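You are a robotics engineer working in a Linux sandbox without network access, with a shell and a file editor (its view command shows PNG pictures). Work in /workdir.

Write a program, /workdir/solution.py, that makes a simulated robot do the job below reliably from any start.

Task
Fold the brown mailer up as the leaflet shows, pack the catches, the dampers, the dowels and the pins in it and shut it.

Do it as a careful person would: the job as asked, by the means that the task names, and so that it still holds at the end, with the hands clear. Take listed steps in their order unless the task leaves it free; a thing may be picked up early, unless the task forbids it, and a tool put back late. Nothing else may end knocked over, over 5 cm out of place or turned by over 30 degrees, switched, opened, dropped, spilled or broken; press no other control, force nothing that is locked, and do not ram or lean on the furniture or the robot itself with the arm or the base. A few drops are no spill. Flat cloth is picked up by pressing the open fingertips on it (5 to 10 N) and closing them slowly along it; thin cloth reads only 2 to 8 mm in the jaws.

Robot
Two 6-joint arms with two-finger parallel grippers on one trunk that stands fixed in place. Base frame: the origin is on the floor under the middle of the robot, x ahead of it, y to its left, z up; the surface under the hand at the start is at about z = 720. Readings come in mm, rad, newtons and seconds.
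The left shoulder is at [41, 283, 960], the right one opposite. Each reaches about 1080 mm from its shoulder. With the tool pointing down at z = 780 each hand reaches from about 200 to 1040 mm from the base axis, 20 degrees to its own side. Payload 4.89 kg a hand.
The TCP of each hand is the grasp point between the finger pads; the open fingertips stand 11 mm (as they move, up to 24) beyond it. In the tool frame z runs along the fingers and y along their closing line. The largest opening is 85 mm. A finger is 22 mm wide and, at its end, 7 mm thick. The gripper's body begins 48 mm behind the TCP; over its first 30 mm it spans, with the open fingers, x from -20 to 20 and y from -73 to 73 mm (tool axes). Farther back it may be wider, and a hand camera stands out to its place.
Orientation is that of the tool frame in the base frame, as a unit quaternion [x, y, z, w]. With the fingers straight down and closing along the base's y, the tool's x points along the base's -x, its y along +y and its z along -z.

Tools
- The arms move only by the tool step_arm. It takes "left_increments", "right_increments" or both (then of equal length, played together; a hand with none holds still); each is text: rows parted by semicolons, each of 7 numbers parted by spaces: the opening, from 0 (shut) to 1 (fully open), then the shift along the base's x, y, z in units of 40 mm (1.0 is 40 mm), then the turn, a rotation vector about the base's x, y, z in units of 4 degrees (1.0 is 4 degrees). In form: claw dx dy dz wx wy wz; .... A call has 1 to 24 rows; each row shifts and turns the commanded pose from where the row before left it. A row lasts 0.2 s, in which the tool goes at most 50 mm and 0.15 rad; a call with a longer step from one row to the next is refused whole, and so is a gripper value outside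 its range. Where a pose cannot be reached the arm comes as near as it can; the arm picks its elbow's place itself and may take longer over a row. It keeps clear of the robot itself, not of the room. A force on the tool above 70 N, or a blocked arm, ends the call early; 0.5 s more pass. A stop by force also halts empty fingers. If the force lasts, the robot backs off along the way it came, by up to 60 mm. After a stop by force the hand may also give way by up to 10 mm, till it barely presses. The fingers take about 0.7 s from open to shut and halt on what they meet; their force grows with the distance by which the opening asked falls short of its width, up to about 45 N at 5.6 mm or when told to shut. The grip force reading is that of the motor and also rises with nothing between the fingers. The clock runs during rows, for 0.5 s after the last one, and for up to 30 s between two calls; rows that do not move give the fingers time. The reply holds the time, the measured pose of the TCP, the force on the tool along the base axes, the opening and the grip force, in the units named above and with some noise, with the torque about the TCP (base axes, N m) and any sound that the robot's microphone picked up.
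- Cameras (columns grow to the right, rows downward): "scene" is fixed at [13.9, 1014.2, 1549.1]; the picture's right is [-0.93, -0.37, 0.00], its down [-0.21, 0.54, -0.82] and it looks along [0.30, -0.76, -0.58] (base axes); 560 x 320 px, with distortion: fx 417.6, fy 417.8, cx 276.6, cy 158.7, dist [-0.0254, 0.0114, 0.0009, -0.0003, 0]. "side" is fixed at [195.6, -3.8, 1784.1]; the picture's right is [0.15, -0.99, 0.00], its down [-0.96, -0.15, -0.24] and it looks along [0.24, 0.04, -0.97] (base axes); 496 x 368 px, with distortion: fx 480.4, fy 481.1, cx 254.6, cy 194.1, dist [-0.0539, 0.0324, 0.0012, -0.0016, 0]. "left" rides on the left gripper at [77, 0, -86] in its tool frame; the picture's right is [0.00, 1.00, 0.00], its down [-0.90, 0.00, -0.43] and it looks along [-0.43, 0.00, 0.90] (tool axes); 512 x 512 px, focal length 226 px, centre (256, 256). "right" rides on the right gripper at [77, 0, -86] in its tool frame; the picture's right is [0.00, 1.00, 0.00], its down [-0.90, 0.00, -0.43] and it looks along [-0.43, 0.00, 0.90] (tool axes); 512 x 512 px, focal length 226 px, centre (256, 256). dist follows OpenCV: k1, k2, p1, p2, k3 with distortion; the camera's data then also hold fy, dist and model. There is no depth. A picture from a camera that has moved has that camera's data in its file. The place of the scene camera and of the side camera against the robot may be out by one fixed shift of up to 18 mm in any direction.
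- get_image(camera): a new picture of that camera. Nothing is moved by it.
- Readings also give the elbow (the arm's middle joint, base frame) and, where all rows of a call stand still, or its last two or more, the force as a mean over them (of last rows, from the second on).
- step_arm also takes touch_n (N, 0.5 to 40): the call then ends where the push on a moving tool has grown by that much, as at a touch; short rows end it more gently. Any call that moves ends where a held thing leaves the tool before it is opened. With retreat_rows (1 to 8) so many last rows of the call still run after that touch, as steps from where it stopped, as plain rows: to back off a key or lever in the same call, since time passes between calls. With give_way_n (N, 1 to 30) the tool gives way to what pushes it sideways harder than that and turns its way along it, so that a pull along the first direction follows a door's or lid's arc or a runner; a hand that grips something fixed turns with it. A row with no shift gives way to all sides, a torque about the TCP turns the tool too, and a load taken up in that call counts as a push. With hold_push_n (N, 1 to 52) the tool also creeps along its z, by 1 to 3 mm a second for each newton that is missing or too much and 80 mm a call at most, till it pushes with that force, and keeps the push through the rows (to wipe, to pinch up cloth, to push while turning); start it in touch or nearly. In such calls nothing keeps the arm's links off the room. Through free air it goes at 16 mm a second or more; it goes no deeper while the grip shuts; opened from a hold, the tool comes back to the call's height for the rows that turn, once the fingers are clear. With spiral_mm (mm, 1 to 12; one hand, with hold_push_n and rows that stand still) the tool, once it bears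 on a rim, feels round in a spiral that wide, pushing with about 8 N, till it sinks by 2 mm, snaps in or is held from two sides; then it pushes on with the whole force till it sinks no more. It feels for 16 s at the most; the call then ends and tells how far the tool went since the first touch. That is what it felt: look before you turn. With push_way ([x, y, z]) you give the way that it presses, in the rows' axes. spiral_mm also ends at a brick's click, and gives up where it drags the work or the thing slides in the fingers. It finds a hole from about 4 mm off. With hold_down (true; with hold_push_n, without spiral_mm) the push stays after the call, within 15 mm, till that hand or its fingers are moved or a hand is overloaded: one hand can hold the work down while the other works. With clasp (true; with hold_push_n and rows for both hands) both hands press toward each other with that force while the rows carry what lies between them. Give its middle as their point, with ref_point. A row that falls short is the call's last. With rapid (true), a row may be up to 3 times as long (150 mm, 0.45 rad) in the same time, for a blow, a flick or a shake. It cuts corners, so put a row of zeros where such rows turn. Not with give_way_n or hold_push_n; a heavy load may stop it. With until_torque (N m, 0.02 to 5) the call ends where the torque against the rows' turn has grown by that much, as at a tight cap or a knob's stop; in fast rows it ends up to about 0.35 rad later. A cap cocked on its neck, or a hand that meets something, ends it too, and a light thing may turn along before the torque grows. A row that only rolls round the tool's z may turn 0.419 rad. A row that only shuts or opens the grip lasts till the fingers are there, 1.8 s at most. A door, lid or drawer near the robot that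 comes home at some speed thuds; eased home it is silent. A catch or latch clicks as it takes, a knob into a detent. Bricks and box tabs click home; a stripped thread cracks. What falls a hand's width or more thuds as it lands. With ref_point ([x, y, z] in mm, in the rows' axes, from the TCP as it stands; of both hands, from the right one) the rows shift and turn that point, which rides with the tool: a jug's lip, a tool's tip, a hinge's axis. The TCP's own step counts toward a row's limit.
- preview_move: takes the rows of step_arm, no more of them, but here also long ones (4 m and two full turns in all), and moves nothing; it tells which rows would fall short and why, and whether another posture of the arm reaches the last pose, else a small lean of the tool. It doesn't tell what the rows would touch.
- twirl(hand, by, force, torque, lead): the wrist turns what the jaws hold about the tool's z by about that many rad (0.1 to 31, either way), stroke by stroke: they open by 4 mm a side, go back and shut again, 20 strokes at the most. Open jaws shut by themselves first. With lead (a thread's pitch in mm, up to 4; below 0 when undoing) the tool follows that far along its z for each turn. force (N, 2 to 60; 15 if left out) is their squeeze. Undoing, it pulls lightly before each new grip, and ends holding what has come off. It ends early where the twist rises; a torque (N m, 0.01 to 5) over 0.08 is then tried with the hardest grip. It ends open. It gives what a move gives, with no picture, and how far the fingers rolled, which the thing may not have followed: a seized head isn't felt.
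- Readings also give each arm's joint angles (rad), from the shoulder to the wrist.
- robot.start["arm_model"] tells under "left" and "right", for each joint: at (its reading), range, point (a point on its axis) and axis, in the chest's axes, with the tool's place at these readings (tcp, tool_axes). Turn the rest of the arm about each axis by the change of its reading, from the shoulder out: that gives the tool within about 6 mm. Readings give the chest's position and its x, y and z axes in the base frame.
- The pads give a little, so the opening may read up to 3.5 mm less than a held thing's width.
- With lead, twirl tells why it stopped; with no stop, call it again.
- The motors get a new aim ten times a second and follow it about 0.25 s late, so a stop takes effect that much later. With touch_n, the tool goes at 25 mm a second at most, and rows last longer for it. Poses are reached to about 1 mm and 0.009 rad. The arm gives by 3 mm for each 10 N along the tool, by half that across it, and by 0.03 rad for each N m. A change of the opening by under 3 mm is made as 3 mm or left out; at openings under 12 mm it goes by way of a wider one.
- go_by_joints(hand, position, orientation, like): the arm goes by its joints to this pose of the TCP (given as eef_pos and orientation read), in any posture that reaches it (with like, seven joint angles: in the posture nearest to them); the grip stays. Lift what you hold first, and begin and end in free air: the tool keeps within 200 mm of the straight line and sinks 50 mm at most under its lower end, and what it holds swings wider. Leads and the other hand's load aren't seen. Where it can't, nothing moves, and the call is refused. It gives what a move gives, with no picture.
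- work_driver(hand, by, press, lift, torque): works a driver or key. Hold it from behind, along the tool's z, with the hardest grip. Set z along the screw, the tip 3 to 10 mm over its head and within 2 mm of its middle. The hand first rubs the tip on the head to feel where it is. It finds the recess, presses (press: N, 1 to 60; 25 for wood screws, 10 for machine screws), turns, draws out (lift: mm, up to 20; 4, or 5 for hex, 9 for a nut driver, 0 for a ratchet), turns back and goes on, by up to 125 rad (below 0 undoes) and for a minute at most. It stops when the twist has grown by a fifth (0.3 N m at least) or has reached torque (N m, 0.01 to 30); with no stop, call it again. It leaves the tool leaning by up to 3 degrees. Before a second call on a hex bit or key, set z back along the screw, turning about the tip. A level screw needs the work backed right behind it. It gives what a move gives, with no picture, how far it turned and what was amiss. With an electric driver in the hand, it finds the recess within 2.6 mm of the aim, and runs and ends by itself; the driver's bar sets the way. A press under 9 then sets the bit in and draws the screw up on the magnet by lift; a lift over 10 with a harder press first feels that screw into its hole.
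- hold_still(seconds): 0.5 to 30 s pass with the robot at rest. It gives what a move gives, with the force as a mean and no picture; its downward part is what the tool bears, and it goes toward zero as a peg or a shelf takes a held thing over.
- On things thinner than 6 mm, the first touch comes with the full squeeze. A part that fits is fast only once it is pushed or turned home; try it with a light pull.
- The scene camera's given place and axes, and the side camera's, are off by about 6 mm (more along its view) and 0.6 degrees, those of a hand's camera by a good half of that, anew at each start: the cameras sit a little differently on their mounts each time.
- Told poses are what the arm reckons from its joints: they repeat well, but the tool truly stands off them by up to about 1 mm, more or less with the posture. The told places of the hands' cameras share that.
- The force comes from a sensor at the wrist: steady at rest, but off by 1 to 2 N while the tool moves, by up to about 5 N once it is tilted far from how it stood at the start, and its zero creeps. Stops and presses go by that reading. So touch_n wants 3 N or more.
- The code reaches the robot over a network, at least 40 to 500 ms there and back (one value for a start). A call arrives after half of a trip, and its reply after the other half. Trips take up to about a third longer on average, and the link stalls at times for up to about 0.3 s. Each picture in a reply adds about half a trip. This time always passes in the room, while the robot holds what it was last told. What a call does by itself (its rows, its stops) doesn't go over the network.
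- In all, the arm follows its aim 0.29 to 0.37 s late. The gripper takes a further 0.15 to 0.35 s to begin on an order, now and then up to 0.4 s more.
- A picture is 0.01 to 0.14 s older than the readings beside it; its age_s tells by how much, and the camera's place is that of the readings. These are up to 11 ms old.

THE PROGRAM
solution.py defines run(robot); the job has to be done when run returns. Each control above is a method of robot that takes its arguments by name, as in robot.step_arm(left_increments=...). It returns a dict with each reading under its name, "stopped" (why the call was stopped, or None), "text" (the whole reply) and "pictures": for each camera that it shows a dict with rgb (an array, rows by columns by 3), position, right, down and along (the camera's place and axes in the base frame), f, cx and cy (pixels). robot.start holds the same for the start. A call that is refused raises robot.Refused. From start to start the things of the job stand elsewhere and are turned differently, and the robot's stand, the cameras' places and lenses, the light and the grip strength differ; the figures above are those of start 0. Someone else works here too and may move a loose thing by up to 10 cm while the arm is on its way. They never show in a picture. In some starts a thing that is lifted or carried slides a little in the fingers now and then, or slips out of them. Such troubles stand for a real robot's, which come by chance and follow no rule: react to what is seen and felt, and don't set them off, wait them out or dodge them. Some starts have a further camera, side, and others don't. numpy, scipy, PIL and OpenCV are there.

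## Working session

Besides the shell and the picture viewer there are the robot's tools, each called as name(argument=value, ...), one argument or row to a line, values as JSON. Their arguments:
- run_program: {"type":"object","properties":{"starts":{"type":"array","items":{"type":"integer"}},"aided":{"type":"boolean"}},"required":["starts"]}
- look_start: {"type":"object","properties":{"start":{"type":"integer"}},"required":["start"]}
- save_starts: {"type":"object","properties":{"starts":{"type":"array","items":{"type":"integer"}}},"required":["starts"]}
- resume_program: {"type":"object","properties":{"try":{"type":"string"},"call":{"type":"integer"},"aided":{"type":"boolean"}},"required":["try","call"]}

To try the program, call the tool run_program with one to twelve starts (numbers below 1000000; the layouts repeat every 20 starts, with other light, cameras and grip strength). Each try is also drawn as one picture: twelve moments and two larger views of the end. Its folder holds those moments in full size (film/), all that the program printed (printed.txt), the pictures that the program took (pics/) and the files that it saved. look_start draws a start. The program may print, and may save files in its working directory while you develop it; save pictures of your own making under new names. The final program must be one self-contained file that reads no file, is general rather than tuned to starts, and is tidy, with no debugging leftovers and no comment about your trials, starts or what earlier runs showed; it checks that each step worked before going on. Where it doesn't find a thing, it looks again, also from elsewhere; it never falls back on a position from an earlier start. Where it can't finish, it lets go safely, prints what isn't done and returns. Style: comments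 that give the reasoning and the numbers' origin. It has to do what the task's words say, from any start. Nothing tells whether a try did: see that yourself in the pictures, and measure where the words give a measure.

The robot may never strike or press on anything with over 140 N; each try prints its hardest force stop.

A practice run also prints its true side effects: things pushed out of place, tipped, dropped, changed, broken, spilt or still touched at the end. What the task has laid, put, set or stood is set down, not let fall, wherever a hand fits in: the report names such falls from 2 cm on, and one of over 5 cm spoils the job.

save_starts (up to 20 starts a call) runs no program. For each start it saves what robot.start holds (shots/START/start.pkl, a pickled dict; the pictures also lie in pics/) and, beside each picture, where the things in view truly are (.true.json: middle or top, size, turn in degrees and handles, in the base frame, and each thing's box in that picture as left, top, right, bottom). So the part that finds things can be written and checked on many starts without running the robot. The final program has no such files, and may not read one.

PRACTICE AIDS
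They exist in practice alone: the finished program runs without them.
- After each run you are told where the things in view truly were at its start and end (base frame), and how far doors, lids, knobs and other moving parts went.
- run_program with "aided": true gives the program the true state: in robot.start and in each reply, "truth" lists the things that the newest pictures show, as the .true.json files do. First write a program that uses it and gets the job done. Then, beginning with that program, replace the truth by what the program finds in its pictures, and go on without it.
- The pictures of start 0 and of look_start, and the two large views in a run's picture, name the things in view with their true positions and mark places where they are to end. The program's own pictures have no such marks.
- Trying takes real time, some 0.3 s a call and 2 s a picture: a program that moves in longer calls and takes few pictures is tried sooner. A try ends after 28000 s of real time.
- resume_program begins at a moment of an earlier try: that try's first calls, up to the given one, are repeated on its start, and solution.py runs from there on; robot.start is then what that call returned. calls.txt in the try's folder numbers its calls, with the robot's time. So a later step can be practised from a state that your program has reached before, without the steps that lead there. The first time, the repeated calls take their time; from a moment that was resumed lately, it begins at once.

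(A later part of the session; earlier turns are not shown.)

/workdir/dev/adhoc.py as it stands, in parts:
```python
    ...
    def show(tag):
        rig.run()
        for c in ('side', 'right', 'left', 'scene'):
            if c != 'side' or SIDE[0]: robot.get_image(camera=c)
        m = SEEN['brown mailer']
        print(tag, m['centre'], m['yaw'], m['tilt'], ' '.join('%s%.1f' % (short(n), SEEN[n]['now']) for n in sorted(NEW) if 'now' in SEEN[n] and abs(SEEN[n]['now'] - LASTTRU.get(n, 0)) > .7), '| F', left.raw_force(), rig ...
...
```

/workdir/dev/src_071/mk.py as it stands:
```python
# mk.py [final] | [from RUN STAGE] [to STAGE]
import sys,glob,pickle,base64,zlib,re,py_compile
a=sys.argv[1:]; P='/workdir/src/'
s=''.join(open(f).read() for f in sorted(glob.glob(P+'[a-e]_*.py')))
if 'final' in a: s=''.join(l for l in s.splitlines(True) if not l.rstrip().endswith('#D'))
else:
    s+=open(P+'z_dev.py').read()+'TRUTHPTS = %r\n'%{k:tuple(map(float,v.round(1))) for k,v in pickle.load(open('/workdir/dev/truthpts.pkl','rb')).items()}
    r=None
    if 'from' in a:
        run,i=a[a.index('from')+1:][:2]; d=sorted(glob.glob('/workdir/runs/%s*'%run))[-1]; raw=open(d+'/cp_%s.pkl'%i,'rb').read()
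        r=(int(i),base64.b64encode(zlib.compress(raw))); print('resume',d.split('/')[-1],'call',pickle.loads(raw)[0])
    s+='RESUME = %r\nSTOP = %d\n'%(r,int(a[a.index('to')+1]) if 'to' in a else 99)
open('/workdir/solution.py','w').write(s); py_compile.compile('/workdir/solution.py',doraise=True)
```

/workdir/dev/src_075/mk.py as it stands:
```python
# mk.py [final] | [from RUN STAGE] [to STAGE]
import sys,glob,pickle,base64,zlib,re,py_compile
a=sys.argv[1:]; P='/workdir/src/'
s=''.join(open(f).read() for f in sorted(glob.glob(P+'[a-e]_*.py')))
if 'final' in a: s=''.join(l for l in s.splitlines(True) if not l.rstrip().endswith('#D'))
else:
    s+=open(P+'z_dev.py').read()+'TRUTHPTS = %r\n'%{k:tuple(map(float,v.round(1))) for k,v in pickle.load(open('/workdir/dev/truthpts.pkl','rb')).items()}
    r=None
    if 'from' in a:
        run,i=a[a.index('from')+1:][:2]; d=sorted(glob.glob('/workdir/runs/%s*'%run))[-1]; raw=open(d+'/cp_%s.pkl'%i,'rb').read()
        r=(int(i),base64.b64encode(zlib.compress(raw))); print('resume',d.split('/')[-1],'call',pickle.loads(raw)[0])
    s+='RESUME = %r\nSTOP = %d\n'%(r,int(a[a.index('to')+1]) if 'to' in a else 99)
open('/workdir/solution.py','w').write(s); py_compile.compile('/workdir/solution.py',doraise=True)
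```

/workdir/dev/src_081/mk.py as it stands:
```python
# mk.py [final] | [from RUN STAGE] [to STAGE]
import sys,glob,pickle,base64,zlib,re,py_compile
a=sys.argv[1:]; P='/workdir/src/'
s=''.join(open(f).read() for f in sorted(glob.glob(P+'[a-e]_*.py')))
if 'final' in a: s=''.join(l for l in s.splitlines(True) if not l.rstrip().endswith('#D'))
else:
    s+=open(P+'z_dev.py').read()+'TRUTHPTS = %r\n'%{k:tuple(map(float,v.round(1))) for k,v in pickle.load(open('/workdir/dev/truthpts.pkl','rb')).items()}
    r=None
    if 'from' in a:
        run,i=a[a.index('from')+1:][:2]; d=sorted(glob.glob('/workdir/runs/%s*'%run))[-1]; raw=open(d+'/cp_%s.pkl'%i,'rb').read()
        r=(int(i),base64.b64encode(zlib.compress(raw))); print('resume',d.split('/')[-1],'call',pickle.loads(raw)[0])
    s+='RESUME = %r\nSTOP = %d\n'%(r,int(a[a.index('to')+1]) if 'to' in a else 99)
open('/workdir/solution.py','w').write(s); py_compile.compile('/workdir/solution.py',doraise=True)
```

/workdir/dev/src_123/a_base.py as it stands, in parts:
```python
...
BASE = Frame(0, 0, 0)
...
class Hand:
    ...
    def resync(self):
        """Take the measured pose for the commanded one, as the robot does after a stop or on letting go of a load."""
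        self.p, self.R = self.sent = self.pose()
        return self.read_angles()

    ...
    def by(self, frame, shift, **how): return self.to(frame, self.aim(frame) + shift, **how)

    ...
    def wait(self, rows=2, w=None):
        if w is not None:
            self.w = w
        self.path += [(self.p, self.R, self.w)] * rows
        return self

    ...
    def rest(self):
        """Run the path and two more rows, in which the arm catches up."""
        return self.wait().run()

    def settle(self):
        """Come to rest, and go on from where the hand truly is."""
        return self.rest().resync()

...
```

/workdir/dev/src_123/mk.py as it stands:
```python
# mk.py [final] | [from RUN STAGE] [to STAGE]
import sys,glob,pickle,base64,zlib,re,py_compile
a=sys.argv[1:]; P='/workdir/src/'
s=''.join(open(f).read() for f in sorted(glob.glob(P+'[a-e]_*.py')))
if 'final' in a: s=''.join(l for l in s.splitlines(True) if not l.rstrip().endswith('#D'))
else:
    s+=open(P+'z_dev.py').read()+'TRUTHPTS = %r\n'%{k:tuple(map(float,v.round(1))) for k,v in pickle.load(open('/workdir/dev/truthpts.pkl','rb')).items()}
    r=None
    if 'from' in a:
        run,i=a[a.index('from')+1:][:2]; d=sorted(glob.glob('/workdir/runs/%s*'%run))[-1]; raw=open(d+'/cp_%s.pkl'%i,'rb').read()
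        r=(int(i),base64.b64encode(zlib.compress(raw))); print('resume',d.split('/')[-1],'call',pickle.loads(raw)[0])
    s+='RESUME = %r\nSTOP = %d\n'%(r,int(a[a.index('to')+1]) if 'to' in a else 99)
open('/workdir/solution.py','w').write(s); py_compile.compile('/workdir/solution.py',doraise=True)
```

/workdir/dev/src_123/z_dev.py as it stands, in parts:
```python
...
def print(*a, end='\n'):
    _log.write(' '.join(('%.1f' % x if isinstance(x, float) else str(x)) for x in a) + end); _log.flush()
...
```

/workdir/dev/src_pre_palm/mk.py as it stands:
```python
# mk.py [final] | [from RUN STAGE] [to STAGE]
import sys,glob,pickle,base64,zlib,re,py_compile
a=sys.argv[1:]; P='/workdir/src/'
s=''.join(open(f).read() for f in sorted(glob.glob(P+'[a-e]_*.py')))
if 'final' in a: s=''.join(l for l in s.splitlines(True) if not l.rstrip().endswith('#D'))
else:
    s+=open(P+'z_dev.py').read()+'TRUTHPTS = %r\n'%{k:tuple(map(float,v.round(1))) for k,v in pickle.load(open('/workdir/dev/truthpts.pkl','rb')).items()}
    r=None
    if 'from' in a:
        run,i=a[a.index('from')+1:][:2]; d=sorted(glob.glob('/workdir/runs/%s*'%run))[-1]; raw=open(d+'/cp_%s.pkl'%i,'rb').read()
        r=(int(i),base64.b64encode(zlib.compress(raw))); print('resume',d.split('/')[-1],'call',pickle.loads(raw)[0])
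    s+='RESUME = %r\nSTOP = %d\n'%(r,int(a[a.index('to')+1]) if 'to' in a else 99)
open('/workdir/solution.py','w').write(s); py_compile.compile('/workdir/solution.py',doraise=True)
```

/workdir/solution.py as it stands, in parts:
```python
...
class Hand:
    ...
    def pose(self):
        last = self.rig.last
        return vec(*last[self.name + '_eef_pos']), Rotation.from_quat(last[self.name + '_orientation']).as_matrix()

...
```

```bash
cd /workdir && cat src/a_base.py; cat src/e_main.py; cat src/z_dev.py; cat dev/adhoc.py
```

```text
"""Fold the brown mailer as its leaflet shows, pack the four cartons in it and shut it.

Lengths are in mm, angles in degrees, forces in newtons. Most moves are given in the mailer's frame: its origin is the
middle of the floor panel, on the table; y runs toward the lid, x to the right of that. Everything is found with the
two hand cameras, which are close to the work. The sizes of the things and of the gripper were measured in pictures.

Folded card springs back: a crease keeps about 0.58 x (largest angle - 11). So each one is bent well past its goal.
Fingers meet hard things at 5 or 6 mm a second, since the arm is 0.3 s late and gives by only 1 mm for 3 N.
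"""
import math
import re
from functools import partial

import cv2
import numpy as np
from scipy.spatial.transform import Rotation

RETRIES = 4                   # how often a step that has failed is begun anew
TABLE = 720.0                 # the height of the table top
BOARD = 2.7                   # the thickness of the mailer's board
# Points of the tool frame by which moves are given.
END = (0, 0, 24)              # the end of the shut fingers
BALL = 3.0                    # the radius to which a fingertip is rounded
TIP = (0, 0, 24 - BALL)       # the middle of that rounding
KNOB = (0, 0, 15)             # the middle of the shut fingers, where they reach their full thickness


class Snag(Exception):
    """A move or a check has failed."""


def need(condition, complaint):
    if not condition:
        raise Snag(complaint)


def sin(a): return math.sin(math.radians(a))
def cos(a): return math.cos(math.radians(a))
def vec(*a): return np.array(a, float)
def polar(r, a): return vec(r * cos(a), r * sin(a))
def wrap(a): return (a + 180) % 360 - 180
def turn_z(a): return np.array([(cos(a), -sin(a), 0), (sin(a), cos(a), 0), (0, 0, 1)])


def attitude(spin, lean_x, lean_y):
    """The axes of a tool that points down with its camera toward azimuth spin, and then leans along x and y."""
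    upright = np.column_stack([(cos(spin), sin(spin), 0), (sin(spin), -cos(spin), 0), (0, 0, -1)])
    return Rotation.from_rotvec(np.radians([-lean_y, lean_x, 0])).as_matrix() @ upright


def reach(opening):
    """How far the fingertips stand beyond the TCP. They swing on 57 mm links: 24 mm when shut, 11 mm when open."""
    return math.sqrt(57 ** 2 - (opening / 2 - 6) ** 2) - 32.7


def hand_rods(opening):
    """Rods (one end, other end, radius) in the tool frame that cover the fingers, and those that cover the rest."""
    half, tip = opening / 2, reach(opening)
    fingers = [((0, 0, -62), (0, 0, -70), 24)]
    for s in (-1, 1):
        fingers += [((0, s * (half + 6), tip - 5), (0, s * (half + 6), tip - 38), 14),
                    ((0, s * (half + 14), tip - 46), (0, s * 46, -64), 20),
                    ((0, s * half, tip - 42), (0, s * 13, -60), 19)]
    return fingers, [((-30, 0, -102), (82, 0, -102), 30), ((0, 0, -130), (0, 0, -300), 56)]


def balls(rods, p, R):
    """The rods as rows of balls (middle, radius), with the tool at p and R."""
    return [(p + R @ middle, r) for a, b, r in rods for middle in np.linspace(a, b, int(2 * math.dist(a, b) / r) + 2)]


class Frame:
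    """A place and heading on the table top."""

    def __init__(self, x, y, yaw):
        self.origin, self.yaw, self.R, self.state = vec(x, y, TABLE), yaw, turn_z(yaw), dict(x=x, y=y, yaw=yaw)

    @classmethod
    def of(cls, state): return cls(state['x'], state['y'], state['yaw'])

    def out(self, points): return self.origin + np.asarray(points, float) @ self.R.T
    def into(self, points): return (np.asarray(points, float) - self.origin) @ self.R


BASE = Frame(0, 0, 0)


# ---------------------------------------------------------------- moving the arms

class Hand:
    """Collects a path of commanded poses, one for each row of 0.2 s, till it is run."""

    def __init__(self, rig, name, side):
        self.rig, self.name, self.side = rig, name, side      # side: the sign of the mailer's x on which it works
        self.path, self.angles, self.w, self.point = [], vec(180, 0, 0), self.width, vec(*END)
        self.zero, self.loaded = np.zeros(3), False           # the force sensor's zero; whether it holds a carton
        self.grey, self.mount = None, np.zeros(6)             # the table's colour in its camera; that camera's error
        self.resync()

    @property
    def width(self): return self.rig.last[self.name + '_width']

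    @property
    def squeeze(self): return self.rig.last[self.name + '_grasp_force']

    @property
    def other(self): return self.rig.left if self is self.rig.right else self.rig.right

    def pose(self):
        last = self.rig.last
        return vec(*last[self.name + '_eef_pos']), Rotation.from_quat(last[self.name + '_orientation']).as_matrix()

    def resync(self):
        """Take the measured pose for the commanded one, as the robot does after a stop or on letting go of a load."""
        self.p, self.R = self.sent = self.pose()
        return self.read_angles()

    def read_angles(self):
        """Work out spin and lean from the commanded attitude."""
        axis = np.cross([0, 0, 1], -self.R[:, 2])
        axis *= math.atan2(np.linalg.norm(axis), -self.R[2, 2]) / max(np.linalg.norm(axis), 1e-9)
        x = Rotation.from_rotvec(-axis).apply(self.R[:, 0])
        spin = self.angles[0] + wrap(math.degrees(math.atan2(x[1], x[0])) - self.angles[0])
        self.angles = vec(spin, math.degrees(axis[1]), -math.degrees(axis[0]))
        return self

    def step(self, p, R, w):
        self.p, self.R = p, R
        self.path.append((p, R, w))

    def to(self, frame, place, spin=None, lean=None, w=None, point=None, speed=150, rate=35, steps=None):
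        """Take a point of the tool straight to a place; spin and lean are those of attitude(), in this frame.

        The opening w changes at once, or along the way if the number of steps is given."""
        w_before, start, goal = self.w, self.angles, self.angles.copy()
        if w is not None:
            self.w = w
        if point is not None:
            self.point = vec(*point)
        if spin is not None:
            goal[0] = (spin + frame.yaw) % 360                # the wrist's range has its middle at 180
        if lean is not None:
            goal[1:] = frame.R[:2, :2] @ lean
        a, b = self.p + self.R @ self.point, frame.out(place)
        turn = abs(goal[0] - start[0]) + np.linalg.norm(goal[1:] - start[1:])
        n = steps or max(1, math.ceil(max(np.linalg.norm(b - a) / speed, turn / rate) / .2 - 1e-6))
        for k in range(1, n + 1):
            R = attitude(*(start + (goal - start) * k / n))
            opening = w_before + (self.w - w_before) * k / n if steps else self.w
            self.step(a + (b - a) * k / n - R @ self.point, R, opening)
        self.angles = goal
        return self

    def by(self, frame, shift, **how): return self.to(frame, self.aim(frame) + shift, **how)

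    def swing(self, frame, pivot, turn, rate=20):
        """Turn the whole hand about a pivot by a rotation vector."""
        pivot, turn, p, R = frame.out(pivot), frame.R @ turn, self.p, self.R
        n = math.ceil(np.linalg.norm(turn) / (.2 * rate))
        for k in range(1, n + 1):
            part = Rotation.from_rotvec(turn * k / n, degrees=True).as_matrix()
            self.step(pivot + part @ (p - pivot), part @ R, self.w)
        return self.read_angles()

    def wait(self, rows=2, w=None):
        if w is not None:
            self.w = w
        self.path += [(self.p, self.R, self.w)] * rows
        return self

    def run(self, **options):
        self.rig.run(**options)
        return self

    def rest(self):
        """Run the path and two more rows, in which the arm catches up."""
        return self.wait().run()

    def settle(self):
        """Come to rest, and go on from where the hand truly is."""
        return self.rest().resync()

    def hold_down(self, newtons):
        """Have the robot keep up a downward push. A mere commanded depth is given up if the other hand is stopped."""
        return self.wait(3).run(hold_push_n=round(newtons + self.zero[2], 1), hold_down=True, push_way=[0, 0, -1])

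    def rows(self, poses):
        """The text for step_arm, in its units of 40 mm and 4 degrees. A row makes up for the last one's rounding."""
        text = []
        for p, R, w in poses:
            shift = np.round((p - self.sent[0]) / 40, 3)
            twist = np.round(Rotation.from_matrix(R @ self.sent[1].T).as_rotvec(degrees=True) / 4, 3)
            turn = Rotation.from_rotvec(twist * 4, degrees=True).as_matrix()
            self.sent = self.sent[0] + shift * 40, turn @ self.sent[1]
            text.append(' '.join('%.3f' % v for v in (min(w / 85, 1), *shift, *twist)))
        return '; '.join(text)

    def aim(self, frame):
        """Where the path leaves the tool's point."""
        return frame.into(self.p + self.R @ self.point)

    def at(self, frame):
        """Where the tool's point was last measured."""
        p, R = self.pose()
        return frame.into(p + R @ self.point)

    def raw_force(self):
        last = self.rig.last
        return vec(*last.get(self.name + '_mean force', last[self.name + '_ft_force']))

    def tare(self):
        """The sensor's zero creeps and shifts with the tool's tilt, so it is taken just before each touch."""
        self.zero = self.raw_force()
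        return self

    def force(self, frame): return (self.raw_force() - self.zero) @ frame.R

    def can_reach(self, place, R):
        """Can the shut fingers' end be at this place and attitude? The lengths are those of the arm's model.

        The wrist has to keep 285 mm from the arm's base, the two long links span 817, and the last joint rolls the
        tool 175 degrees either way from the arm's own heading. All three get a margin."""
        wrist = place - 266 * R[:, 2] - (60, -420 * self.side, 960)
        radius = math.hypot(*wrist[:2])
        if radius < 305 or place[0] < 235:
            return False
        # The links move in an upright plane, 134 mm beside the wrist; a last link of 100 mm is square to the tool.
        heading = math.degrees(math.atan2(wrist[1], wrist[0]) - self.side * math.asin(134 / radius))
        ahead = vec(*polar(1, heading), 0)
        lean = math.degrees(math.atan2(-R[:, 2] @ ahead, -R[2, 2]))
        roll = math.degrees(math.atan2(-R[1, 0], -R[0, 0])) - heading
        return np.linalg.norm((wrist @ ahead, wrist[2]) - polar(100, -lean)) < 795 and abs(roll) < 163


class Rig:
    """The robot with its two hands, its last reply and the number of clicks heard."""

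    def __init__(self, robot):
        self.robot, self.last, self.clicks = robot, robot.start, 0
        self.hands = self.left, self.right = Hand(self, 'left', -1), Hand(self, 'right', 1)

    def run(self, carrying=False, **options):
        """Play the hands' paths together, 24 rows a call. A stop raises Snag, unless it is a touch as asked."""
        hands = [hand for hand in self.hands if hand.path]
        n = max((len(hand.path) for hand in hands), default=0)
        paths = {hand: hand.wait(n - len(hand.path)).path for hand in hands}
        for hand in hands:
            hand.path = []
        done = 0
        while done < n:
            for hand in hands: margin(hand, paths[hand][done:done + 24])  #D
            rows = {hand.name + '_increments': hand.rows(paths[hand][done:done + 24]) for hand in hands}
            self.last = self.robot.step_arm(**rows, **options)
            note(self.last)  #D
            why, text = self.last['stopped'], self.last['text']
            self.clicks += sum(line.count('click') for line in text.splitlines() if line.startswith('heard'))
            if why and 'left the tool' in why and not carrying:
                # Card that slides off a finger counts as a thing lost; the rest of the path still holds.
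                done += int(re.search(r'in row (\d+)', text).group(1)) - 1
                for hand in hands:
                    hand.sent = hand.pose()
            elif why or 'out of reach' in text:
                for hand in hands:
                    hand.resync()
                need(why and 'touch_n' in options, why or 'a pose was out of reach')
                return
            else:
                done += 24

    def shoot(self, *hands):
        return [Shot(hand, self.robot.get_image(camera=hand.name)['pictures'][hand.name])
                for hand in hands or self.hands]


# ---------------------------------------------------------------- the job

def succeeds(name, *actions):
    """Whatever goes wrong, be it a failed check or a refused call, the hands must still get to let go."""
    try:
        for action in actions:
            action()
    except Exception as trouble:
        print('%s: %s' % (name, trouble))
        if not isinstance(trouble, Snag): print('EXC', traceback.format_exc()[-700:])  #D
        print('SNAG'); JOB[0].rig.shoot(); JOB[0].rig.robot.get_image(camera='scene'); peek(JOB[0], 'snag')  #D
        return False
    return True


def run(robot):
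    robot = Spy(robot)  #D
    job = Job(robot)
    left, right = job.hands
    steps = [('finding the things', job.survey),
             ('laying the blank ready', job.lay_out),
             ('raising the back and front walls', job.fold_back),
             ('folding the left ears', partial(job.fold_ears, left)),
             ('folding the right ears', partial(job.fold_ears, right)),
             ('raising the right side', partial(job.raise_side, right)),
             ('raising the left side', partial(job.raise_side, left)),
             ('locking the sides', job.lock_sides),
             *[('packing the ' + carton.name, partial(job.pack, carton)) for carton in job.cartons],
             ('folding the wings and the flap', job.fold_lid),
             ('shutting the lid', job.shut)]
    first = restore(job); JOB.append(job)  #D
    for k, (name, step) in enumerate(steps):
        if k < first: continue  #D
        checkpoint(job, k, name)  #D
        if k >= STOP: return  #D
        # Each step skips what is done already, so it can simply be begun again.
        if not (succeeds(name, step) or any(succeeds(name, job.recover, step) for _ in range(RETRIES))):
            succeeds('letting go', job.release)
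            print('Not done: ' + ', '.join(name for name, _ in steps[k:]))
            return
    print('The mailer is folded, packed and shut.')

# ================================================================ DEV
import pickle, base64, zlib, time, traceback
_log = open('log.txt', 'w')
def print(*a, end='\n'):
    _log.write(' '.join(('%.1f' % x if isinstance(x, float) else str(x)) for x in a) + end); _log.flush()
np.set_printoptions(suppress=True, precision=1, linewidth=200)
JOB = []; SIDE = [True]; CALLS = [0]; SEEN = {}; NEW = set(); AIDED = [False]; NPIC = [0]
class Spy:
    def __init__(self, robot): self.robot = robot; self.start = robot.start; self.Refused = robot.Refused
    def step_arm(self, **k): CALLS[0] += 1; NEW.clear(); return self.robot.step_arm(**k)
    def get_image(self, **k):
        CALLS[0] += 1; r = self.robot.get_image(**k); t = r.get('truth') or []
        for x in (t['things'] if isinstance(t, dict) else t): SEEN[x['name']] = x; NEW.add(x['name']); AIDED[0] = True
        return r
def note(r):
    odd = [l for l in r['text'].split('\n') if l and not l.startswith(('t:', 'left_', 'right_', 'chest', 'left joints', 'right joints', 'stops so'))]
    if odd: print('NOTE #%d' % CALLS[0], re.sub(r'; the commanded pose.*?("|\')', '', str(odd)).replace('the force on the tool changed by as much as was asked', 'touch').replace('stopped in row ', 'r')[:160])
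def short(n): return ''.join(w[0] for w in n.replace('brown mailer ', '').split()).upper()
def abbr(k): return k[0].upper() + k[1] if isinstance(k, str) else 'LR'[k[1] > 0] + ''.join(w[0] for w in k[0].split())
def true_pose():
    a = []; b = []
    for (n, k), p in TRUTHPTS.items():
        t = SEEN.get(('brown mailer ' + n).strip())
        if t and t['name'] in NEW and ((n, k) == ('', 'centre') or k == 'pivot' and n.endswith(('outer wall', 'front wall', 'back wall')) or FLAT[0]):
            q = t['handles'][0] if k == 'h' else t[k]; a.append(complex(*p)); b.append(complex(*q[:2]))
    m = SEEN.get('brown mailer')
    if len(a) < 3: return m and m['name'] in NEW and (*m['centre'][:2], m['yaw'])
    a = np.array(a); b = np.array(b); r = ((b - b.mean()) * np.conj(a - a.mean())).sum(); r /= abs(r); o = b.mean() - r * a.mean()
    return o.real, o.imag, np.degrees(np.angle(r))
FLAT = [True]; LASTEST = {}; LASTTRU = {}
def trace(job, tag, tally, shots, state=None):
    q = state or job.state; FLAT[0] = not any(v for k, v in q.items() if k not in ('x', 'y', 'yaw'))
    t = true_pose() if AIDED[0] else None
    err = t and vec(*Frame(*t).into(Frame.of(q).origin)[:2], wrap(q['yaw'] - t[2]))
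    est = ' '.join('%s%.0f' % (abbr(k), v) for k, v in q.items() if k not in ('x', 'y', 'yaw') and abs(v) > 6 and v != 90 and abs(v - LASTEST.get(k, 0)) > 5); LASTEST.update(q)
    tru = ' '.join('%s%.0f' % (short(n), SEEN[n]['now']) for n in sorted(NEW) if abs(SEEN[n].get('now', 0) - LASTTRU.get(n, 0)) > 3); LASTTRU.update({n: SEEN[n].get('now', 0) for n in NEW})
    print('#%d' % CALLS[0], tag, vec(q['x'], q['y'], q['yaw']), 'ag %.2f' % agreement(tally), '' if err is None else err, est, tru and '| ' + tru)
    ims = []
    for sh in shots[-4:]:
        im = sh.rgb.copy(); im[~sh.seen] = im[~sh.seen] * .7 + (0, 0, 40)
        for o in MAILER.outlines(q): cv2.polylines(im, [np.round(16 * np.clip(sh.project(o), -2000, 2000)).astype('i4')], True, (0, 255, 255), 1, cv2.LINE_AA, 4)
        ims.append(im[:400])
    cv2.imwrite('fit_%03d.jpg' % CALLS[0], np.hstack(ims)[:, :, ::-1])
    pickle.dump((q, [(sh.hand.name, sh.hand.mount, sh.hand.grey, sh.position, sh.axes, sh.f, cv2.imencode('.png', sh.rgb)[1], np.packbits(sh.seen)) for sh in shots], {n: SEEN[n] for n in NEW}), open('fit_%03d.pkl' % CALLS[0], 'wb'))
def trace_carton(job, c, tag=""):
    t = SEEN.get(c.name) if c.name in NEW else None
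    print('#%d' % CALLS[0], tag + c.name, 'top %g' % c.top, job.box.into(c.frame.origin)[:2].round(), round(wrap(c.state['yaw'] - job.box.yaw)), 'q %.2f %.2f' % c.quality, vec(*c.frame.into(t['centre']), wrap(t['yaw'] - c.state['yaw']), t['tilt']) if t else '')
def rep(h, X, tag=''):
    print('  ' + h.name[0], tag, h.at(X) - h.aim(X), 'F', h.force(X).round(), h.width, 'g%.0f' % h.squeeze)
def dump(o):
    if isinstance(o, (Hand, Frame, Table, Carton)): return (type(o).__name__, {k: dump(v) for k, v in vars(o).items() if k not in ('rig', 'label', 'probes')})
    return o
def checkpoint(job, i, name):
    print('== %d' % i, name, 'at call', CALLS[0])
    d = {k: dump(v) for k, v in vars(job).items() if k not in ('rig', 'left', 'right', 'hands', 'cartons', 'holder')}
    pickle.dump((CALLS[0], d, [dump(h) for h in job.hands], [c.state for c in job.cartons], job.holder and job.holder.name), open('cp_%d.pkl' % i, 'wb'))
def restore(job):
    if not RESUME: SIDE[0] = 'side' in job.rig.last['pictures']; return 0
    try: job.rig.robot.robot.get_image(camera='side'); CALLS_EXTRA = 1
    except job.rig.robot.Refused: SIDE[0] = False; CALLS_EXTRA = 0
    AIDED[0] = 'truth' in job.rig.last
    def make(o):
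        if isinstance(o, tuple) and o and o[0] in ('Frame', 'Table'):
            x = object.__new__(globals()[o[0]]); vars(x).update({k: make(v) for k, v in o[1].items()}); return x
        return o
    CALLS[0], d, hands, cs, holder = pickle.loads(zlib.decompress(base64.b64decode(RESUME[1])))
    vars(job).update({k: make(v) for k, v in d.items() if k != 'packed'}); CALLS[0] += CALLS_EXTRA
    if 'locked' not in d: job.locked = {s for s in (1, -1) if job.angle('inner', s) == 90}
    job.clicks_due = {}; job.rolled = set(job.locked)
    for h, (_, v) in zip(job.hands, hands): vars(h).update(v)
    for c, s in zip(job.cartons, cs): c.state = s
    job.holder = holder and getattr(job, holder)
    return RESUME[0]
def peek(job, tag, *cams):
    if not AIDED[0]: return
    job.rig.run()
    for c in cams or ('side', 'scene'):
        if c != 'side' or SIDE[0]: job.rig.robot.get_image(camera=c)
    FLAT[0] = job.state.get('back', 0) < 5; t = true_pose()
    print('#%d' % CALLS[0], tag, 'brown mailer' in NEW and SEEN['brown mailer']['tilt'] or '', t and vec(*job.box.into((t[0], t[1], 720))[:2], wrap(t[2] - job.box.yaw)), ' '.join('%s%.0f' % (short(n), SEEN[n]['now']) for n in sorted(NEW) if abs(SEEN[n].get('now', 0) - LASTTRU.get(n, 0)) > 1.5)); LASTTRU.update({n: SEEN[n].get('now', 0) for n in NEW})
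FAULT = {}; SKIP = [False]
def fault(job, hand, carton):
    if carton.name not in FAULT: return
    xf = FAULT.pop(carton.name); box = job.box
    k = next(i for i, (p, R, w) in enumerate(hand.path) if abs(box.into(p + R @ hand.point)[0]) < 170 and box.into(p + R @ hand.point)[2] > 77)
    del hand.path[k + 1:]; hand.p, hand.R, _ = hand.path[k]; s = math.copysign(1, hand.aim(box)[0]); x, y = carton.slot
    hand.to(box, (s * xf, -15 + (y + 9) * (165 - xf) / (165 - abs(x)), 78), speed=100).rest()
    hand.wait(3, min(85, carton.length + 12)).settle()
    if not SKIP[0]: need(job.carry(hand, carton), 'lost (injected)')
    hand.to(box, (-hand.side * 50, -30, 150), -90 + 90 * hand.side, (0, 0), 0, END, rate=40).settle()
    job.rig.shoot(hand); peek(job, 'drop')
    t = SEEN[carton.name]; print('DROP', carton.name, xf, carton.name in NEW, box.into(t['centre']), t['tilt'], wrap(t['yaw'] - box.yaw))
    hand.to(box, (hand.side * 230, -30, 190), -90, speed=220, rate=40)
    return True
def margin(hand, poses):
    m = min(math.dist((p - 266 * R[:, 2])[:2], (60, -420 * hand.side)) for p, R, w in poses)
    if m < 297: print('TIGHT #%d' % (CALLS[0] + 1), hand.name, m)
# adhoc.py BODYFILE : dev build whose run() is the given body, with job, left, right, show() ready
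import subprocess,sys
subprocess.run(['python3','/workdir/src/mk.py'],check=True)
body=open(sys.argv[1]).read()
open('/workdir/solution.py','a').write('''
def run(robot):
    robot = Spy(robot); job = Job(robot); JOB.append(job); left, right = job.hands; rig = job.rig; AIDED[0] = True
    try: robot.get_image(camera='side')
    except robot.Refused: SIDE[0] = False
    def show(tag):
        rig.run()
        for c in ('side', 'right', 'left', 'scene'):
            if c != 'side' or SIDE[0]: robot.get_image(camera=c)
        m = SEEN['brown mailer']
        print(tag, m['centre'], m['yaw'], m['tilt'], ' '.join('%s%.1f' % (short(n), SEEN[n]['now']) for n in sorted(NEW) if 'now' in SEEN[n] and abs(SEEN[n]['now'] - LASTTRU.get(n, 0)) > .7), '| F', left.raw_force(), right.raw_force(), left.width, right.width); LASTTRU.update({n: SEEN[n].get('now', 0) for n in NEW})
    try:
'''+''.join('        '+l for l in body.splitlines(True))+'''
    except Exception: print(traceback.format_exc()[-900:])
''')
```

```bash
cd /workdir && sed -n 80,110p runs/124_start174/calls.txt | cut -c1-260; ls runs/124_start174
```

```text
80 181.4 s step_arm
81 187.0 s step_arm
82 192.6 s step_arm
83 195.0 s step_arm
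84 200.5 s step_arm
85 206.1 s step_arm
86 207.3 s step_arm
87 212.9 s step_arm
88 218.3 s step_arm
89 223.5 s step_arm
90 226.8 s step_arm
91 232.5 s step_arm
92 236.4 s step_arm
93 238.6 s step_arm
94 238.8 s get_image
95 241.7 s step_arm
96 247.3 s step_arm
97 251.5 s step_arm
98 257.1 s step_arm
99 261.6 s step_arm
100 261.8 s get_image
101 264.5 s step_arm
102 268.5 s step_arm
103 270.7 s step_arm
104 270.9 s get_image
105 271.2 s get_image
106 275.7 s step_arm
107 281.1 s step_arm
108 283.7 s step_arm
109 289.3 s step_arm
110 293.5 s step_arm
calls.txt
film
film.png
pics
printed.txt
solution.py
```

```bash
cd /workdir && cat > /tmp/body.py <<'EOF'
print(rig.last['text'][:1500])
show('now')
for n in sorted(NEW):
    if 'mailer' in n and ('front' in n or 'back wall' in n or n=='brown mailer' or 'lid' in n): print(n, SEEN[n].get('centre'), SEEN[n].get('pivot'), SEEN[n].get('now'))
print('tcp', right.pose()[0], right.pose()[1][:,2], right.width, right.squeeze)
EOF
python3 dev/adhoc.py /tmp/body.py
```

```text
(no output)
```

resume_program(
  try="124_start174",
  call=90,
  aided=true,
)

```text
start 174: the program ran to its end; ended at 228 s after 5 calls; force stops 0; side effects: wr box front is still touched; picture: runs/127_start174/film.png
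truly, at the start (base frame, mm): brown mailer middle [490.0, 51.0, 721.0], turned 32.0 degrees; catches middle [653.0, 255.0, 729.0], turned -97.0 degrees; brown mailer inside top [488.0, 55.0, 723.0], turned 32.0 degrees; dampers middle [553.0, 400.0, 729.0], turned 102.0 degrees; dowels middle [391.0, -332.0, 729.0], turned -75.0 degrees; pins middle [543.0, -248.0, 729.0], turned -6.0 degrees; brown mailer right lid wing middle [496.0, 245.0, 721.0], turned to 0.0 degrees (shut 90.0, open 0.0); mailer leaflet middle [844.0, -23.0, 853.0], turned -90.0 degrees; brown mailer right back ear middle [549.0, 182.0, 721.0], turned to 0.0 degrees (shut 90.0, open 0.0); brown mailer right inner wall middle [649.0, 150.0, 721.0], turned to 0.0 degrees (shut 90.0, open 0.0); brown mailer right wall top middle [624.0, 134.0, 721.0], turned to 0.0 degrees (shut 90.0, open 0.0); brown mailer right outer wall middle [597.0, 117.0, 721.0], turned to -0.0 degrees (shut 90.0, open 0.0); brown mailer front wall middle [533.0, -18.0, 721.0], turned to 0.0 degrees (shut 90.0, open 0.0); brown mailer left front ear middle [432.0, -79.0, 721.0], turned to -0.0 degrees (shut 90.0, open 0.0); brown mailer tuck flap middle [365.0, 253.0, 721.0], turned to -0.0 degrees (shut 90.0, open 0.0); brown mailer lid middle [405.0, 188.0, 721.0], turned to -0.0 degrees (shut 90.0, open 0.0)
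truly, at the end (base frame, mm): brown mailer middle [521.0, -1.0, 788.0], turned -89.0 degrees; catches middle [659.0, 287.0, 729.0], turned -90.0 degrees; brown mailer inside top [523.0, -1.0, 784.0], turned -89.0 degrees; dampers middle [553.0, 400.0, 729.0], turned 102.0 degrees; dowels middle [459.0, -413.0, 729.0], turned -90.0 degrees; pins middle [579.0, -333.0, 729.0], turned -90.0 degrees; brown mailer front wall middle [517.0, -1.0, 869.0], turned to 3.7 degrees (shut 90.0, open 0.0); brown mailer right front ear middle [520.0, -119.0, 868.0], turned to -0.0 degrees (shut 90.0, open 0.0); brown mailer right outer wall middle [524.0, -127.0, 788.0], turned to -0.1 degrees (shut 90.0, open 0.0); brown mailer left front ear middle [515.0, 118.0, 868.0], turned to 0.0 degrees (shut 90.0, open 0.0); brown mailer back wall middle [552.0, 0.0, 732.0], turned to 81.1 degrees (shut 90.0, open 0.0); brown mailer right wall top middle [524.0, -157.0, 788.0], turned to 0.1 degrees (shut 90.0, open 0.0); brown mailer left outer wall middle [518.0, 125.0, 788.0], turned to -0.2 degrees (shut 90.0, open 0.0); brown mailer right back ear middle [553.0, -118.0, 732.0], turned to 0.0 degrees (shut 90.0, open 0.0); brown mailer right inner wall middle [525.0, -188.0, 788.0], turned to -0.0 degrees (shut 90.0, open 0.0); brown mailer lid middle [632.0, 2.0, 727.0], turned to 2.0 degrees (shut 90.0, open 0.0)
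truly, parts that move: brown mailer right lid wing turns from 90 (shut) to 0 (open) degrees: 0 at the start, 0 to 0.1 on the way, 0.1 at the end; brown mailer right back ear turns from 90 (shut) to 0 (open) degrees: 0 at the start, -0.2 to 0 on the way, 0 at the end; brown mailer right inner wall turns from 90 (shut) to 0 (open) degrees: 0 at the start, 0 to 0 on the way, -0 at the end; brown mailer right wall top turns from 90 (shut) to 0 (open) degrees: 0 at the start, 0 to 0.1 on the way, 0.1 at the end; brown mailer right outer wall turns from 90 (shut) to 0 (open) degrees: -0 at the start, -0.2 to -0 on the way, -0.1 at the end; brown mailer front wall turns from 90 (shut) to 0 (open) degrees: 0 at the start, -0.8 to 3.7 on the way, 3.7 at the end; brown mailer left front ear turns from 90 (shut) to 0 (open) degrees: -0 at the start, -0 to -0 on the way, 0 at the end; brown mailer tuck flap turns from 90 (shut) to 0 (open) degrees: -0 at the start, -0 to 0.1 on the way, 0.1 at the end
```

```bash
cd /workdir && cat runs/127_start174/log.txt | tail -14; ls runs/127_start174/pics
```

```text
right_grasp_force: 20.9
right_joint angles: [0.49, 0.424, 0.0, 1.782, 2.206, 1.574, -1.103]
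right_elbow: [211.0, -332.1, 1347.1]
right joints allow a turn about the tool's z of: [4.014, -1.92]
chest position: [-0.0, 0.0, 960.0]
chest axes: [[1.0, 0.0, 0.0], [0.0, 1.0, 0.0], [0.0, 0.0, 1.0]]
now [521.0, -1.0, 788.0] -89.0 86 BW81.1 FW3.7 L2.0 | F [ 0.6 -0.2  0.2] [ 0.1  0.  -0.6] 0.0 2.8
brown mailer [521.0, -1.0, 788.0] None None
brown mailer back wall [552.0, 0.0, 732.0] [525.0, -1.0, 734.0] 81.1
brown mailer front wall [517.0, -1.0, 869.0] [518.0, -1.0, 842.0] 3.7
brown mailer left front ear [515.0, 118.0, 868.0] [515.0, 94.0, 870.0] 0.0
brown mailer lid [632.0, 2.0, 727.0] [580.0, 1.0, 729.0] 2.0
brown mailer right front ear [520.0, -119.0, 868.0] [520.0, -96.0, 870.0] -0.0
tcp [517.9 -24.4 872.9] [ 0. -0. -1.] 2.8 20.9
120_side.json
120_side.png
121_side.json
121_side.png
122_right.json
122_right.png
123_left.json
123_left.png
124_scene.json
124_scene.png
```

resume_program(
  try="124_start174",
  call=89,
  aided=true,
)

```text
start 174: the program ran to its end; ended at 225 s after 5 calls; force stops 0; side effects: wr box front is still touched; picture: runs/128_start174/film.png
truly, at the start (base frame, mm): brown mailer middle [490.0, 51.0, 721.0], turned 32.0 degrees; catches middle [653.0, 255.0, 729.0], turned -97.0 degrees; brown mailer inside top [488.0, 55.0, 723.0], turned 32.0 degrees; dampers middle [553.0, 400.0, 729.0], turned 102.0 degrees; dowels middle [391.0, -332.0, 729.0], turned -75.0 degrees; pins middle [543.0, -248.0, 729.0], turned -6.0 degrees; brown mailer right lid wing middle [496.0, 245.0, 721.0], turned to 0.0 degrees (shut 90.0, open 0.0); mailer leaflet middle [844.0, -23.0, 853.0], turned -90.0 degrees; brown mailer right back ear middle [549.0, 182.0, 721.0], turned to 0.0 degrees (shut 90.0, open 0.0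); brown mailer right inner wall middle [649.0, 150.0, 721.0], turned to 0.0 degrees (shut 90.0, open 0.0); brown mailer right wall top middle [624.0, 134.0, 721.0], turned to 0.0 degrees (shut 90.0, open 0.0); brown mailer right outer wall middle [597.0, 117.0, 721.0], turned to -0.0 degrees (shut 90.0, open 0.0); brown mailer front wall middle [533.0, -18.0, 721.0], turned to 0.0 degrees (shut 90.0, open 0.0); brown mailer left front ear middle [432.0, -79.0, 721.0], turned to -0.0 degrees (shut 90.0, open 0.0); brown mailer tuck flap middle [365.0, 253.0, 721.0], turned to -0.0 degrees (shut 90.0, open 0.0); brown mailer lid middle [405.0, 188.0, 721.0], turned to -0.0 degrees (shut 90.0, open 0.0)
truly, at the end (base frame, mm): brown mailer middle [516.0, 0.0, 776.0], turned -87.0 degrees; catches middle [659.0, 287.0, 729.0], turned -90.0 degrees; brown mailer inside top [518.0, 0.0, 772.0], turned -87.0 degrees; dampers middle [553.0, 400.0, 729.0], turned 102.0 degrees; dowels middle [459.0, -413.0, 729.0], turned -90.0 degrees; pins middle [579.0, -333.0, 729.0], turned -90.0 degrees; brown mailer front wall middle [511.0, 0.0, 857.0], turned to -0.5 degrees (shut 90.0, open 0.0); brown mailer right front ear middle [516.0, -119.0, 856.0], turned to -0.0 degrees (shut 90.0, open 0.0); brown mailer right outer wall middle [522.0, -126.0, 776.0], turned to -0.2 degrees (shut 90.0, open 0.0); brown mailer back wall middle [547.0, 1.0, 722.0], turned to 86.2 degrees (shut 90.0, open 0.0); brown mailer left front ear middle [506.0, 118.0, 856.0], turned to 0.0 degrees (shut 90.0, open 0.0); brown mailer right wall top middle [523.0, -157.0, 776.0], turned to 0.1 degrees (shut 90.0, open 0.0); brown mailer right back ear middle [551.0, -117.0, 722.0], turned to 0.0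 degrees (shut 90.0, open 0.0); brown mailer left outer wall middle [510.0, 126.0, 776.0], turned to -0.2 degrees (shut 90.0, open 0.0); brown mailer lid middle [627.0, 5.0, 721.0], turned to 0.3 degrees (shut 90.0, open 0.0); brown mailer right inner wall middle [524.0, -187.0, 776.0], turned to -0.0 degrees (shut 90.0, open 0.0)
truly, parts that move: brown mailer right lid wing turns from 90 (shut) to 0 (open) degrees: 0 at the start, 0 to 0.1 on the way, 0.1 at the end; brown mailer right back ear turns from 90 (shut) to 0 (open) degrees: 0 at the start, -0.2 to 0 on the way, 0 at the end; brown mailer right inner wall turns from 90 (shut) to 0 (open) degrees: 0 at the start, 0 to 0 on the way, -0 at the end; brown mailer right wall top turns from 90 (shut) to 0 (open) degrees: 0 at the start, 0 to 0.1 on the way, 0.1 at the end; brown mailer right outer wall turns from 90 (shut) to 0 (open) degrees: -0 at the start, -0.2 to -0 on the way, -0.2 at the end; brown mailer front wall turns from 90 (shut) to 0 (open) degrees: 0 at the start, -0.8 to 0 on the way, -0.5 at the end; brown mailer left front ear turns from 90 (shut) to 0 (open) degrees: -0 at the start, -0 to -0 on the way, 0 at the end; brown mailer tuck flap turns from 90 (shut) to 0 (open) degrees: -0 at the start, -0 to 0.1 on the way, 0.1 at the end
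```

```bash
cd /workdir && cat runs/128_start174/log.txt | tail -24 | cut -c1-220; python3 - <<'EOF'
import cv2, numpy as np, glob
ims=[]
for r in ('128','127'):
    row=[]
    for c in ('right','left'):
        f=sorted(glob.glob(f'/workdir/runs/{r}_start174/pics/*_{c}.png'))[-1]
        row.append(cv2.imread(f))
    ims.append(np.hstack(row))
cv2.imwrite('/tmp/w.png',np.vstack(ims))
EOF
```

```text
left_width: 0.0
left_grasp_force: 20.9
left_joint angles: [-0.03, -0.108, 0.0, 2.215, 2.11, 1.571, -0.003]
left_elbow: [14.9, 412.0, 1383.1]
right_eef_pos: [518.5, -25.3, 845.1]
right_orientation: [0.716, -0.698, 0.001, 0.001]
right_ft_force: [-0.2, 0.3, -0.4]
right_mean force: [-0.37, 0.32, -0.37]
right_ft_torque: [-0.06, 0.01, 0.01]
right_width: 20.0
right_grasp_force: 0.1
right_joint angles: [0.489, 0.464, 0.0, 1.806, 2.269, 1.573, -1.107]
right_elbow: [225.0, -324.1, 1340.1]
right joints allow a turn about the tool's z of: [4.014, -1.92]
chest position: [-0.0, 0.0, 960.0]
chest axes: [[1.0, 0.0, 0.0], [0.0, 1.0, 0.0], [0.0, 0.0, 1.0]]
now [516.0, 0.0, 776.0] -87.0 87 BW86.2 | F [ 0.6 -0.1  0.2] [-0.4  0.3 -0.4] 0.0 20.0
brown mailer [516.0, 0.0, 776.0] None None
brown mailer back wall [547.0, 1.0, 722.0] [519.0, 0.0, 722.0] 86.2
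brown mailer front wall [511.0, 0.0, 857.0] [513.0, 0.0, 830.0] -0.5
brown mailer left front ear [506.0, 118.0, 856.0] [507.0, 95.0, 858.0] 0.0
brown mailer lid [627.0, 5.0, 721.0] [574.0, 3.0, 721.0] 0.3
brown mailer right front ear [516.0, -119.0, 856.0] [515.0, -95.0, 858.0] -0.0
tcp [518.5 -25.3 845.1] [ 0. -0. -1.] 20.0 0.1
```

View /tmp/w.png

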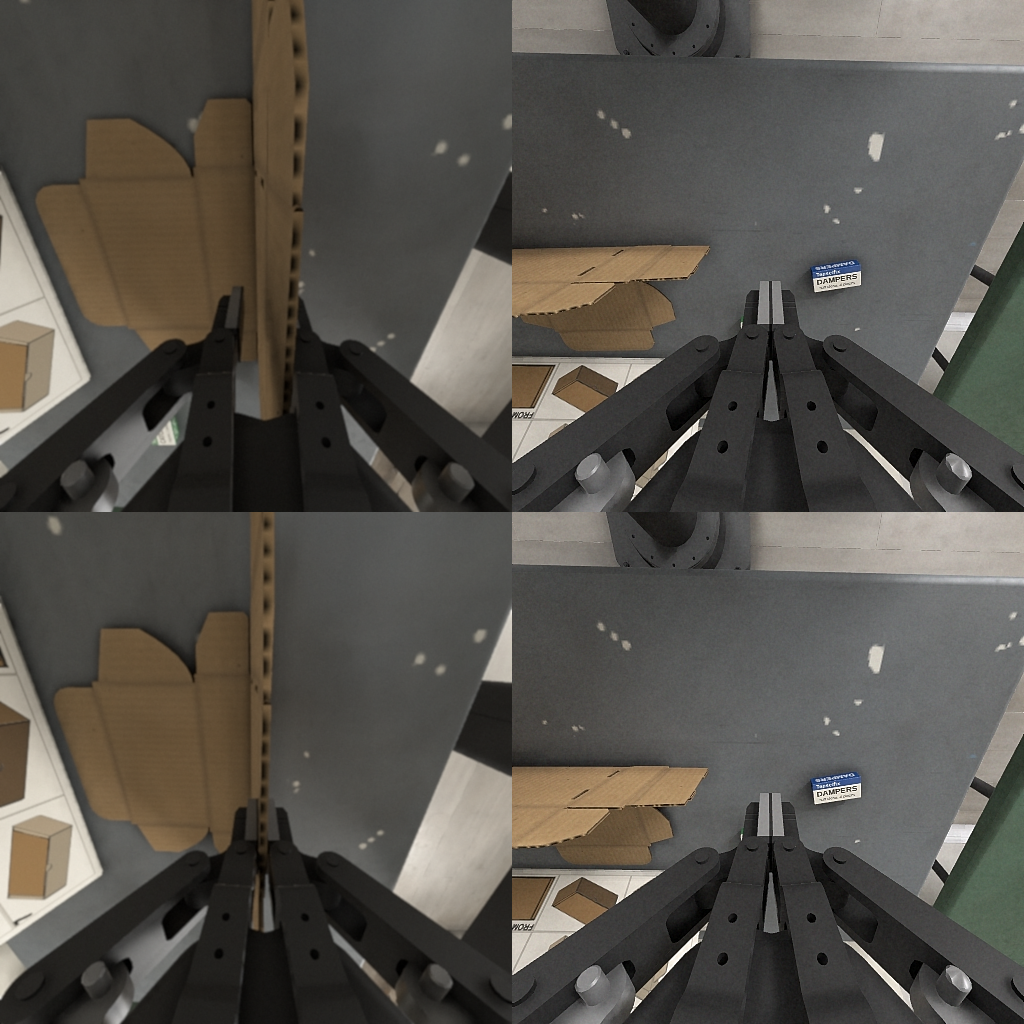

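```bash
cd /workdir && cat > /tmp/body.py <<'EOF'
right.resync(); right.w = 20
right.by(BASE, (0, 0, 28), speed=60).rest()
show('risen'); print(SEEN['brown mailer back wall']['pivot'], right.pose()[0])
right.wait(5, 0)
show('shut'); print(SEEN['brown mailer back wall']['pivot'], right.pose()[0])
for k in range(4):
    right.wait(3, 20).settle().by(BASE, (0, 0, -28), speed=60).rest()
    show('down'); print(SEEN['brown mailer back wall']['pivot'], right.pose()[0])
    right.by(BASE, (0, 0, 28), speed=60).wait(2 * (k % 2)).wait(5, 0)
    show('wait %d' % (2 * (k % 2))); print(SEEN['brown mailer back wall']['pivot'], right.pose()[0])
EOF
python3 dev/adhoc.py /tmp/body.py
```

```text
(no output)
```

resume_program(
  try="124_start174",
  call=89,
  aided=true,
)

```text
start 174: the program ran to its end; ended at 267 s after 55 calls; force stops 0; side effects: wr box front is still touched; picture: runs/129_start174/film.png
truly, at the start (base frame, mm): brown mailer middle [490.0, 51.0, 721.0], turned 32.0 degrees; catches middle [653.0, 255.0, 729.0], turned -97.0 degrees; brown mailer inside top [488.0, 55.0, 723.0], turned 32.0 degrees; dampers middle [553.0, 400.0, 729.0], turned 102.0 degrees; dowels middle [391.0, -332.0, 729.0], turned -75.0 degrees; pins middle [543.0, -248.0, 729.0], turned -6.0 degrees; brown mailer right lid wing middle [496.0, 245.0, 721.0], turned to 0.0 degrees (shut 90.0, open 0.0); mailer leaflet middle [844.0, -23.0, 853.0], turned -90.0 degrees; brown mailer right back ear middle [549.0, 182.0, 721.0], turned to 0.0 degrees (shut 90.0, open 0.0); brown mailer right inner wall middle [649.0, 150.0, 721.0], turned to 0.0 degrees (shut 90.0, open 0.0); brown mailer right wall top middle [624.0, 134.0, 721.0], turned to 0.0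 degrees (shut 90.0, open 0.0); brown mailer right outer wall middle [597.0, 117.0, 721.0], turned to -0.0 degrees (shut 90.0, open 0.0); brown mailer front wall middle [533.0, -18.0, 721.0], turned to 0.0 degrees (shut 90.0, open 0.0); brown mailer left front ear middle [432.0, -79.0, 721.0], turned to -0.0 degrees (shut 90.0, open 0.0); brown mailer tuck flap middle [365.0, 253.0, 721.0], turned to -0.0 degrees (shut 90.0, open 0.0); brown mailer lid middle [405.0, 188.0, 721.0], turned to -0.0 degrees (shut 90.0, open 0.0)
truly, at the end (base frame, mm): brown mailer middle [525.0, -11.0, 776.0], turned -88.0 degrees; catches middle [659.0, 287.0, 729.0], turned -90.0 degrees; brown mailer inside top [527.0, -11.0, 772.0], turned -88.0 degrees; dampers middle [553.0, 400.0, 729.0], turned 102.0 degrees; dowels middle [459.0, -413.0, 729.0], turned -90.0 degrees; pins middle [579.0, -333.0, 729.0], turned -90.0 degrees; brown mailer front wall middle [518.0, -11.0, 857.0], turned to 6.7 degrees (shut 90.0, open 0.0); brown mailer right front ear middle [522.0, -129.0, 856.0], turned to -0.0 degrees (shut 90.0, open 0.0); brown mailer left front ear middle [515.0, 108.0, 856.0], turned to 0.0 degrees (shut 90.0, open 0.0); brown mailer right outer wall middle [529.0, -137.0, 776.0], turned to -0.0 degrees (shut 90.0, open 0.0); brown mailer back wall middle [559.0, -10.0, 722.0], turned to 82.1 degrees (shut 90.0, open 0.0); brown mailer left outer wall middle [521.0, 115.0, 776.0], turned to -0.1 degrees (shut 90.0, open 0.0); brown mailer right wall top middle [529.0, -168.0, 776.0], turned to 0.1 degrees (shut 90.0, open 0.0); brown mailer right back ear middle [561.0, -128.0, 722.0], turned to 0.0 degrees (shut 90.0, open 0.0); brown mailer lid middle [639.0, -7.0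, 722.0], turned to 0.9 degrees (shut 90.0, open 0.0); brown mailer left wall top middle [520.0, 146.0, 776.0], turned to 0.1 degrees (shut 90.0, open 0.0)
truly, parts that move: brown mailer right lid wing turns from 90 (shut) to 0 (open) degrees: 0 at the start, 0 to 0.1 on the way, 0.1 at the end; brown mailer right back ear turns from 90 (shut) to 0 (open) degrees: 0 at the start, -0.2 to 0 on the way, 0 at the end; brown mailer right inner wall turns from 90 (shut) to 0 (open) degrees: 0 at the start, 0 to 0 on the way, -0 at the end; brown mailer right wall top turns from 90 (shut) to 0 (open) degrees: 0 at the start, 0 to 0.1 on the way, 0.1 at the end; brown mailer right outer wall turns from 90 (shut) to 0 (open) degrees: -0 at the start, -0.3 to -0 on the way, -0 at the end; brown mailer front wall turns from 90 (shut) to 0 (open) degrees: 0 at the start, -0.8 to 7 on the way, 6.7 at the end; brown mailer left front ear turns from 90 (shut) to 0 (open) degrees: -0 at the start, -0 to -0 on the way, 0 at the end; brown mailer tuck flap turns from 90 (shut) to 0 (open) degrees: -0 at the start, -0 to 0.1 on the way, 0.1 at the end
```

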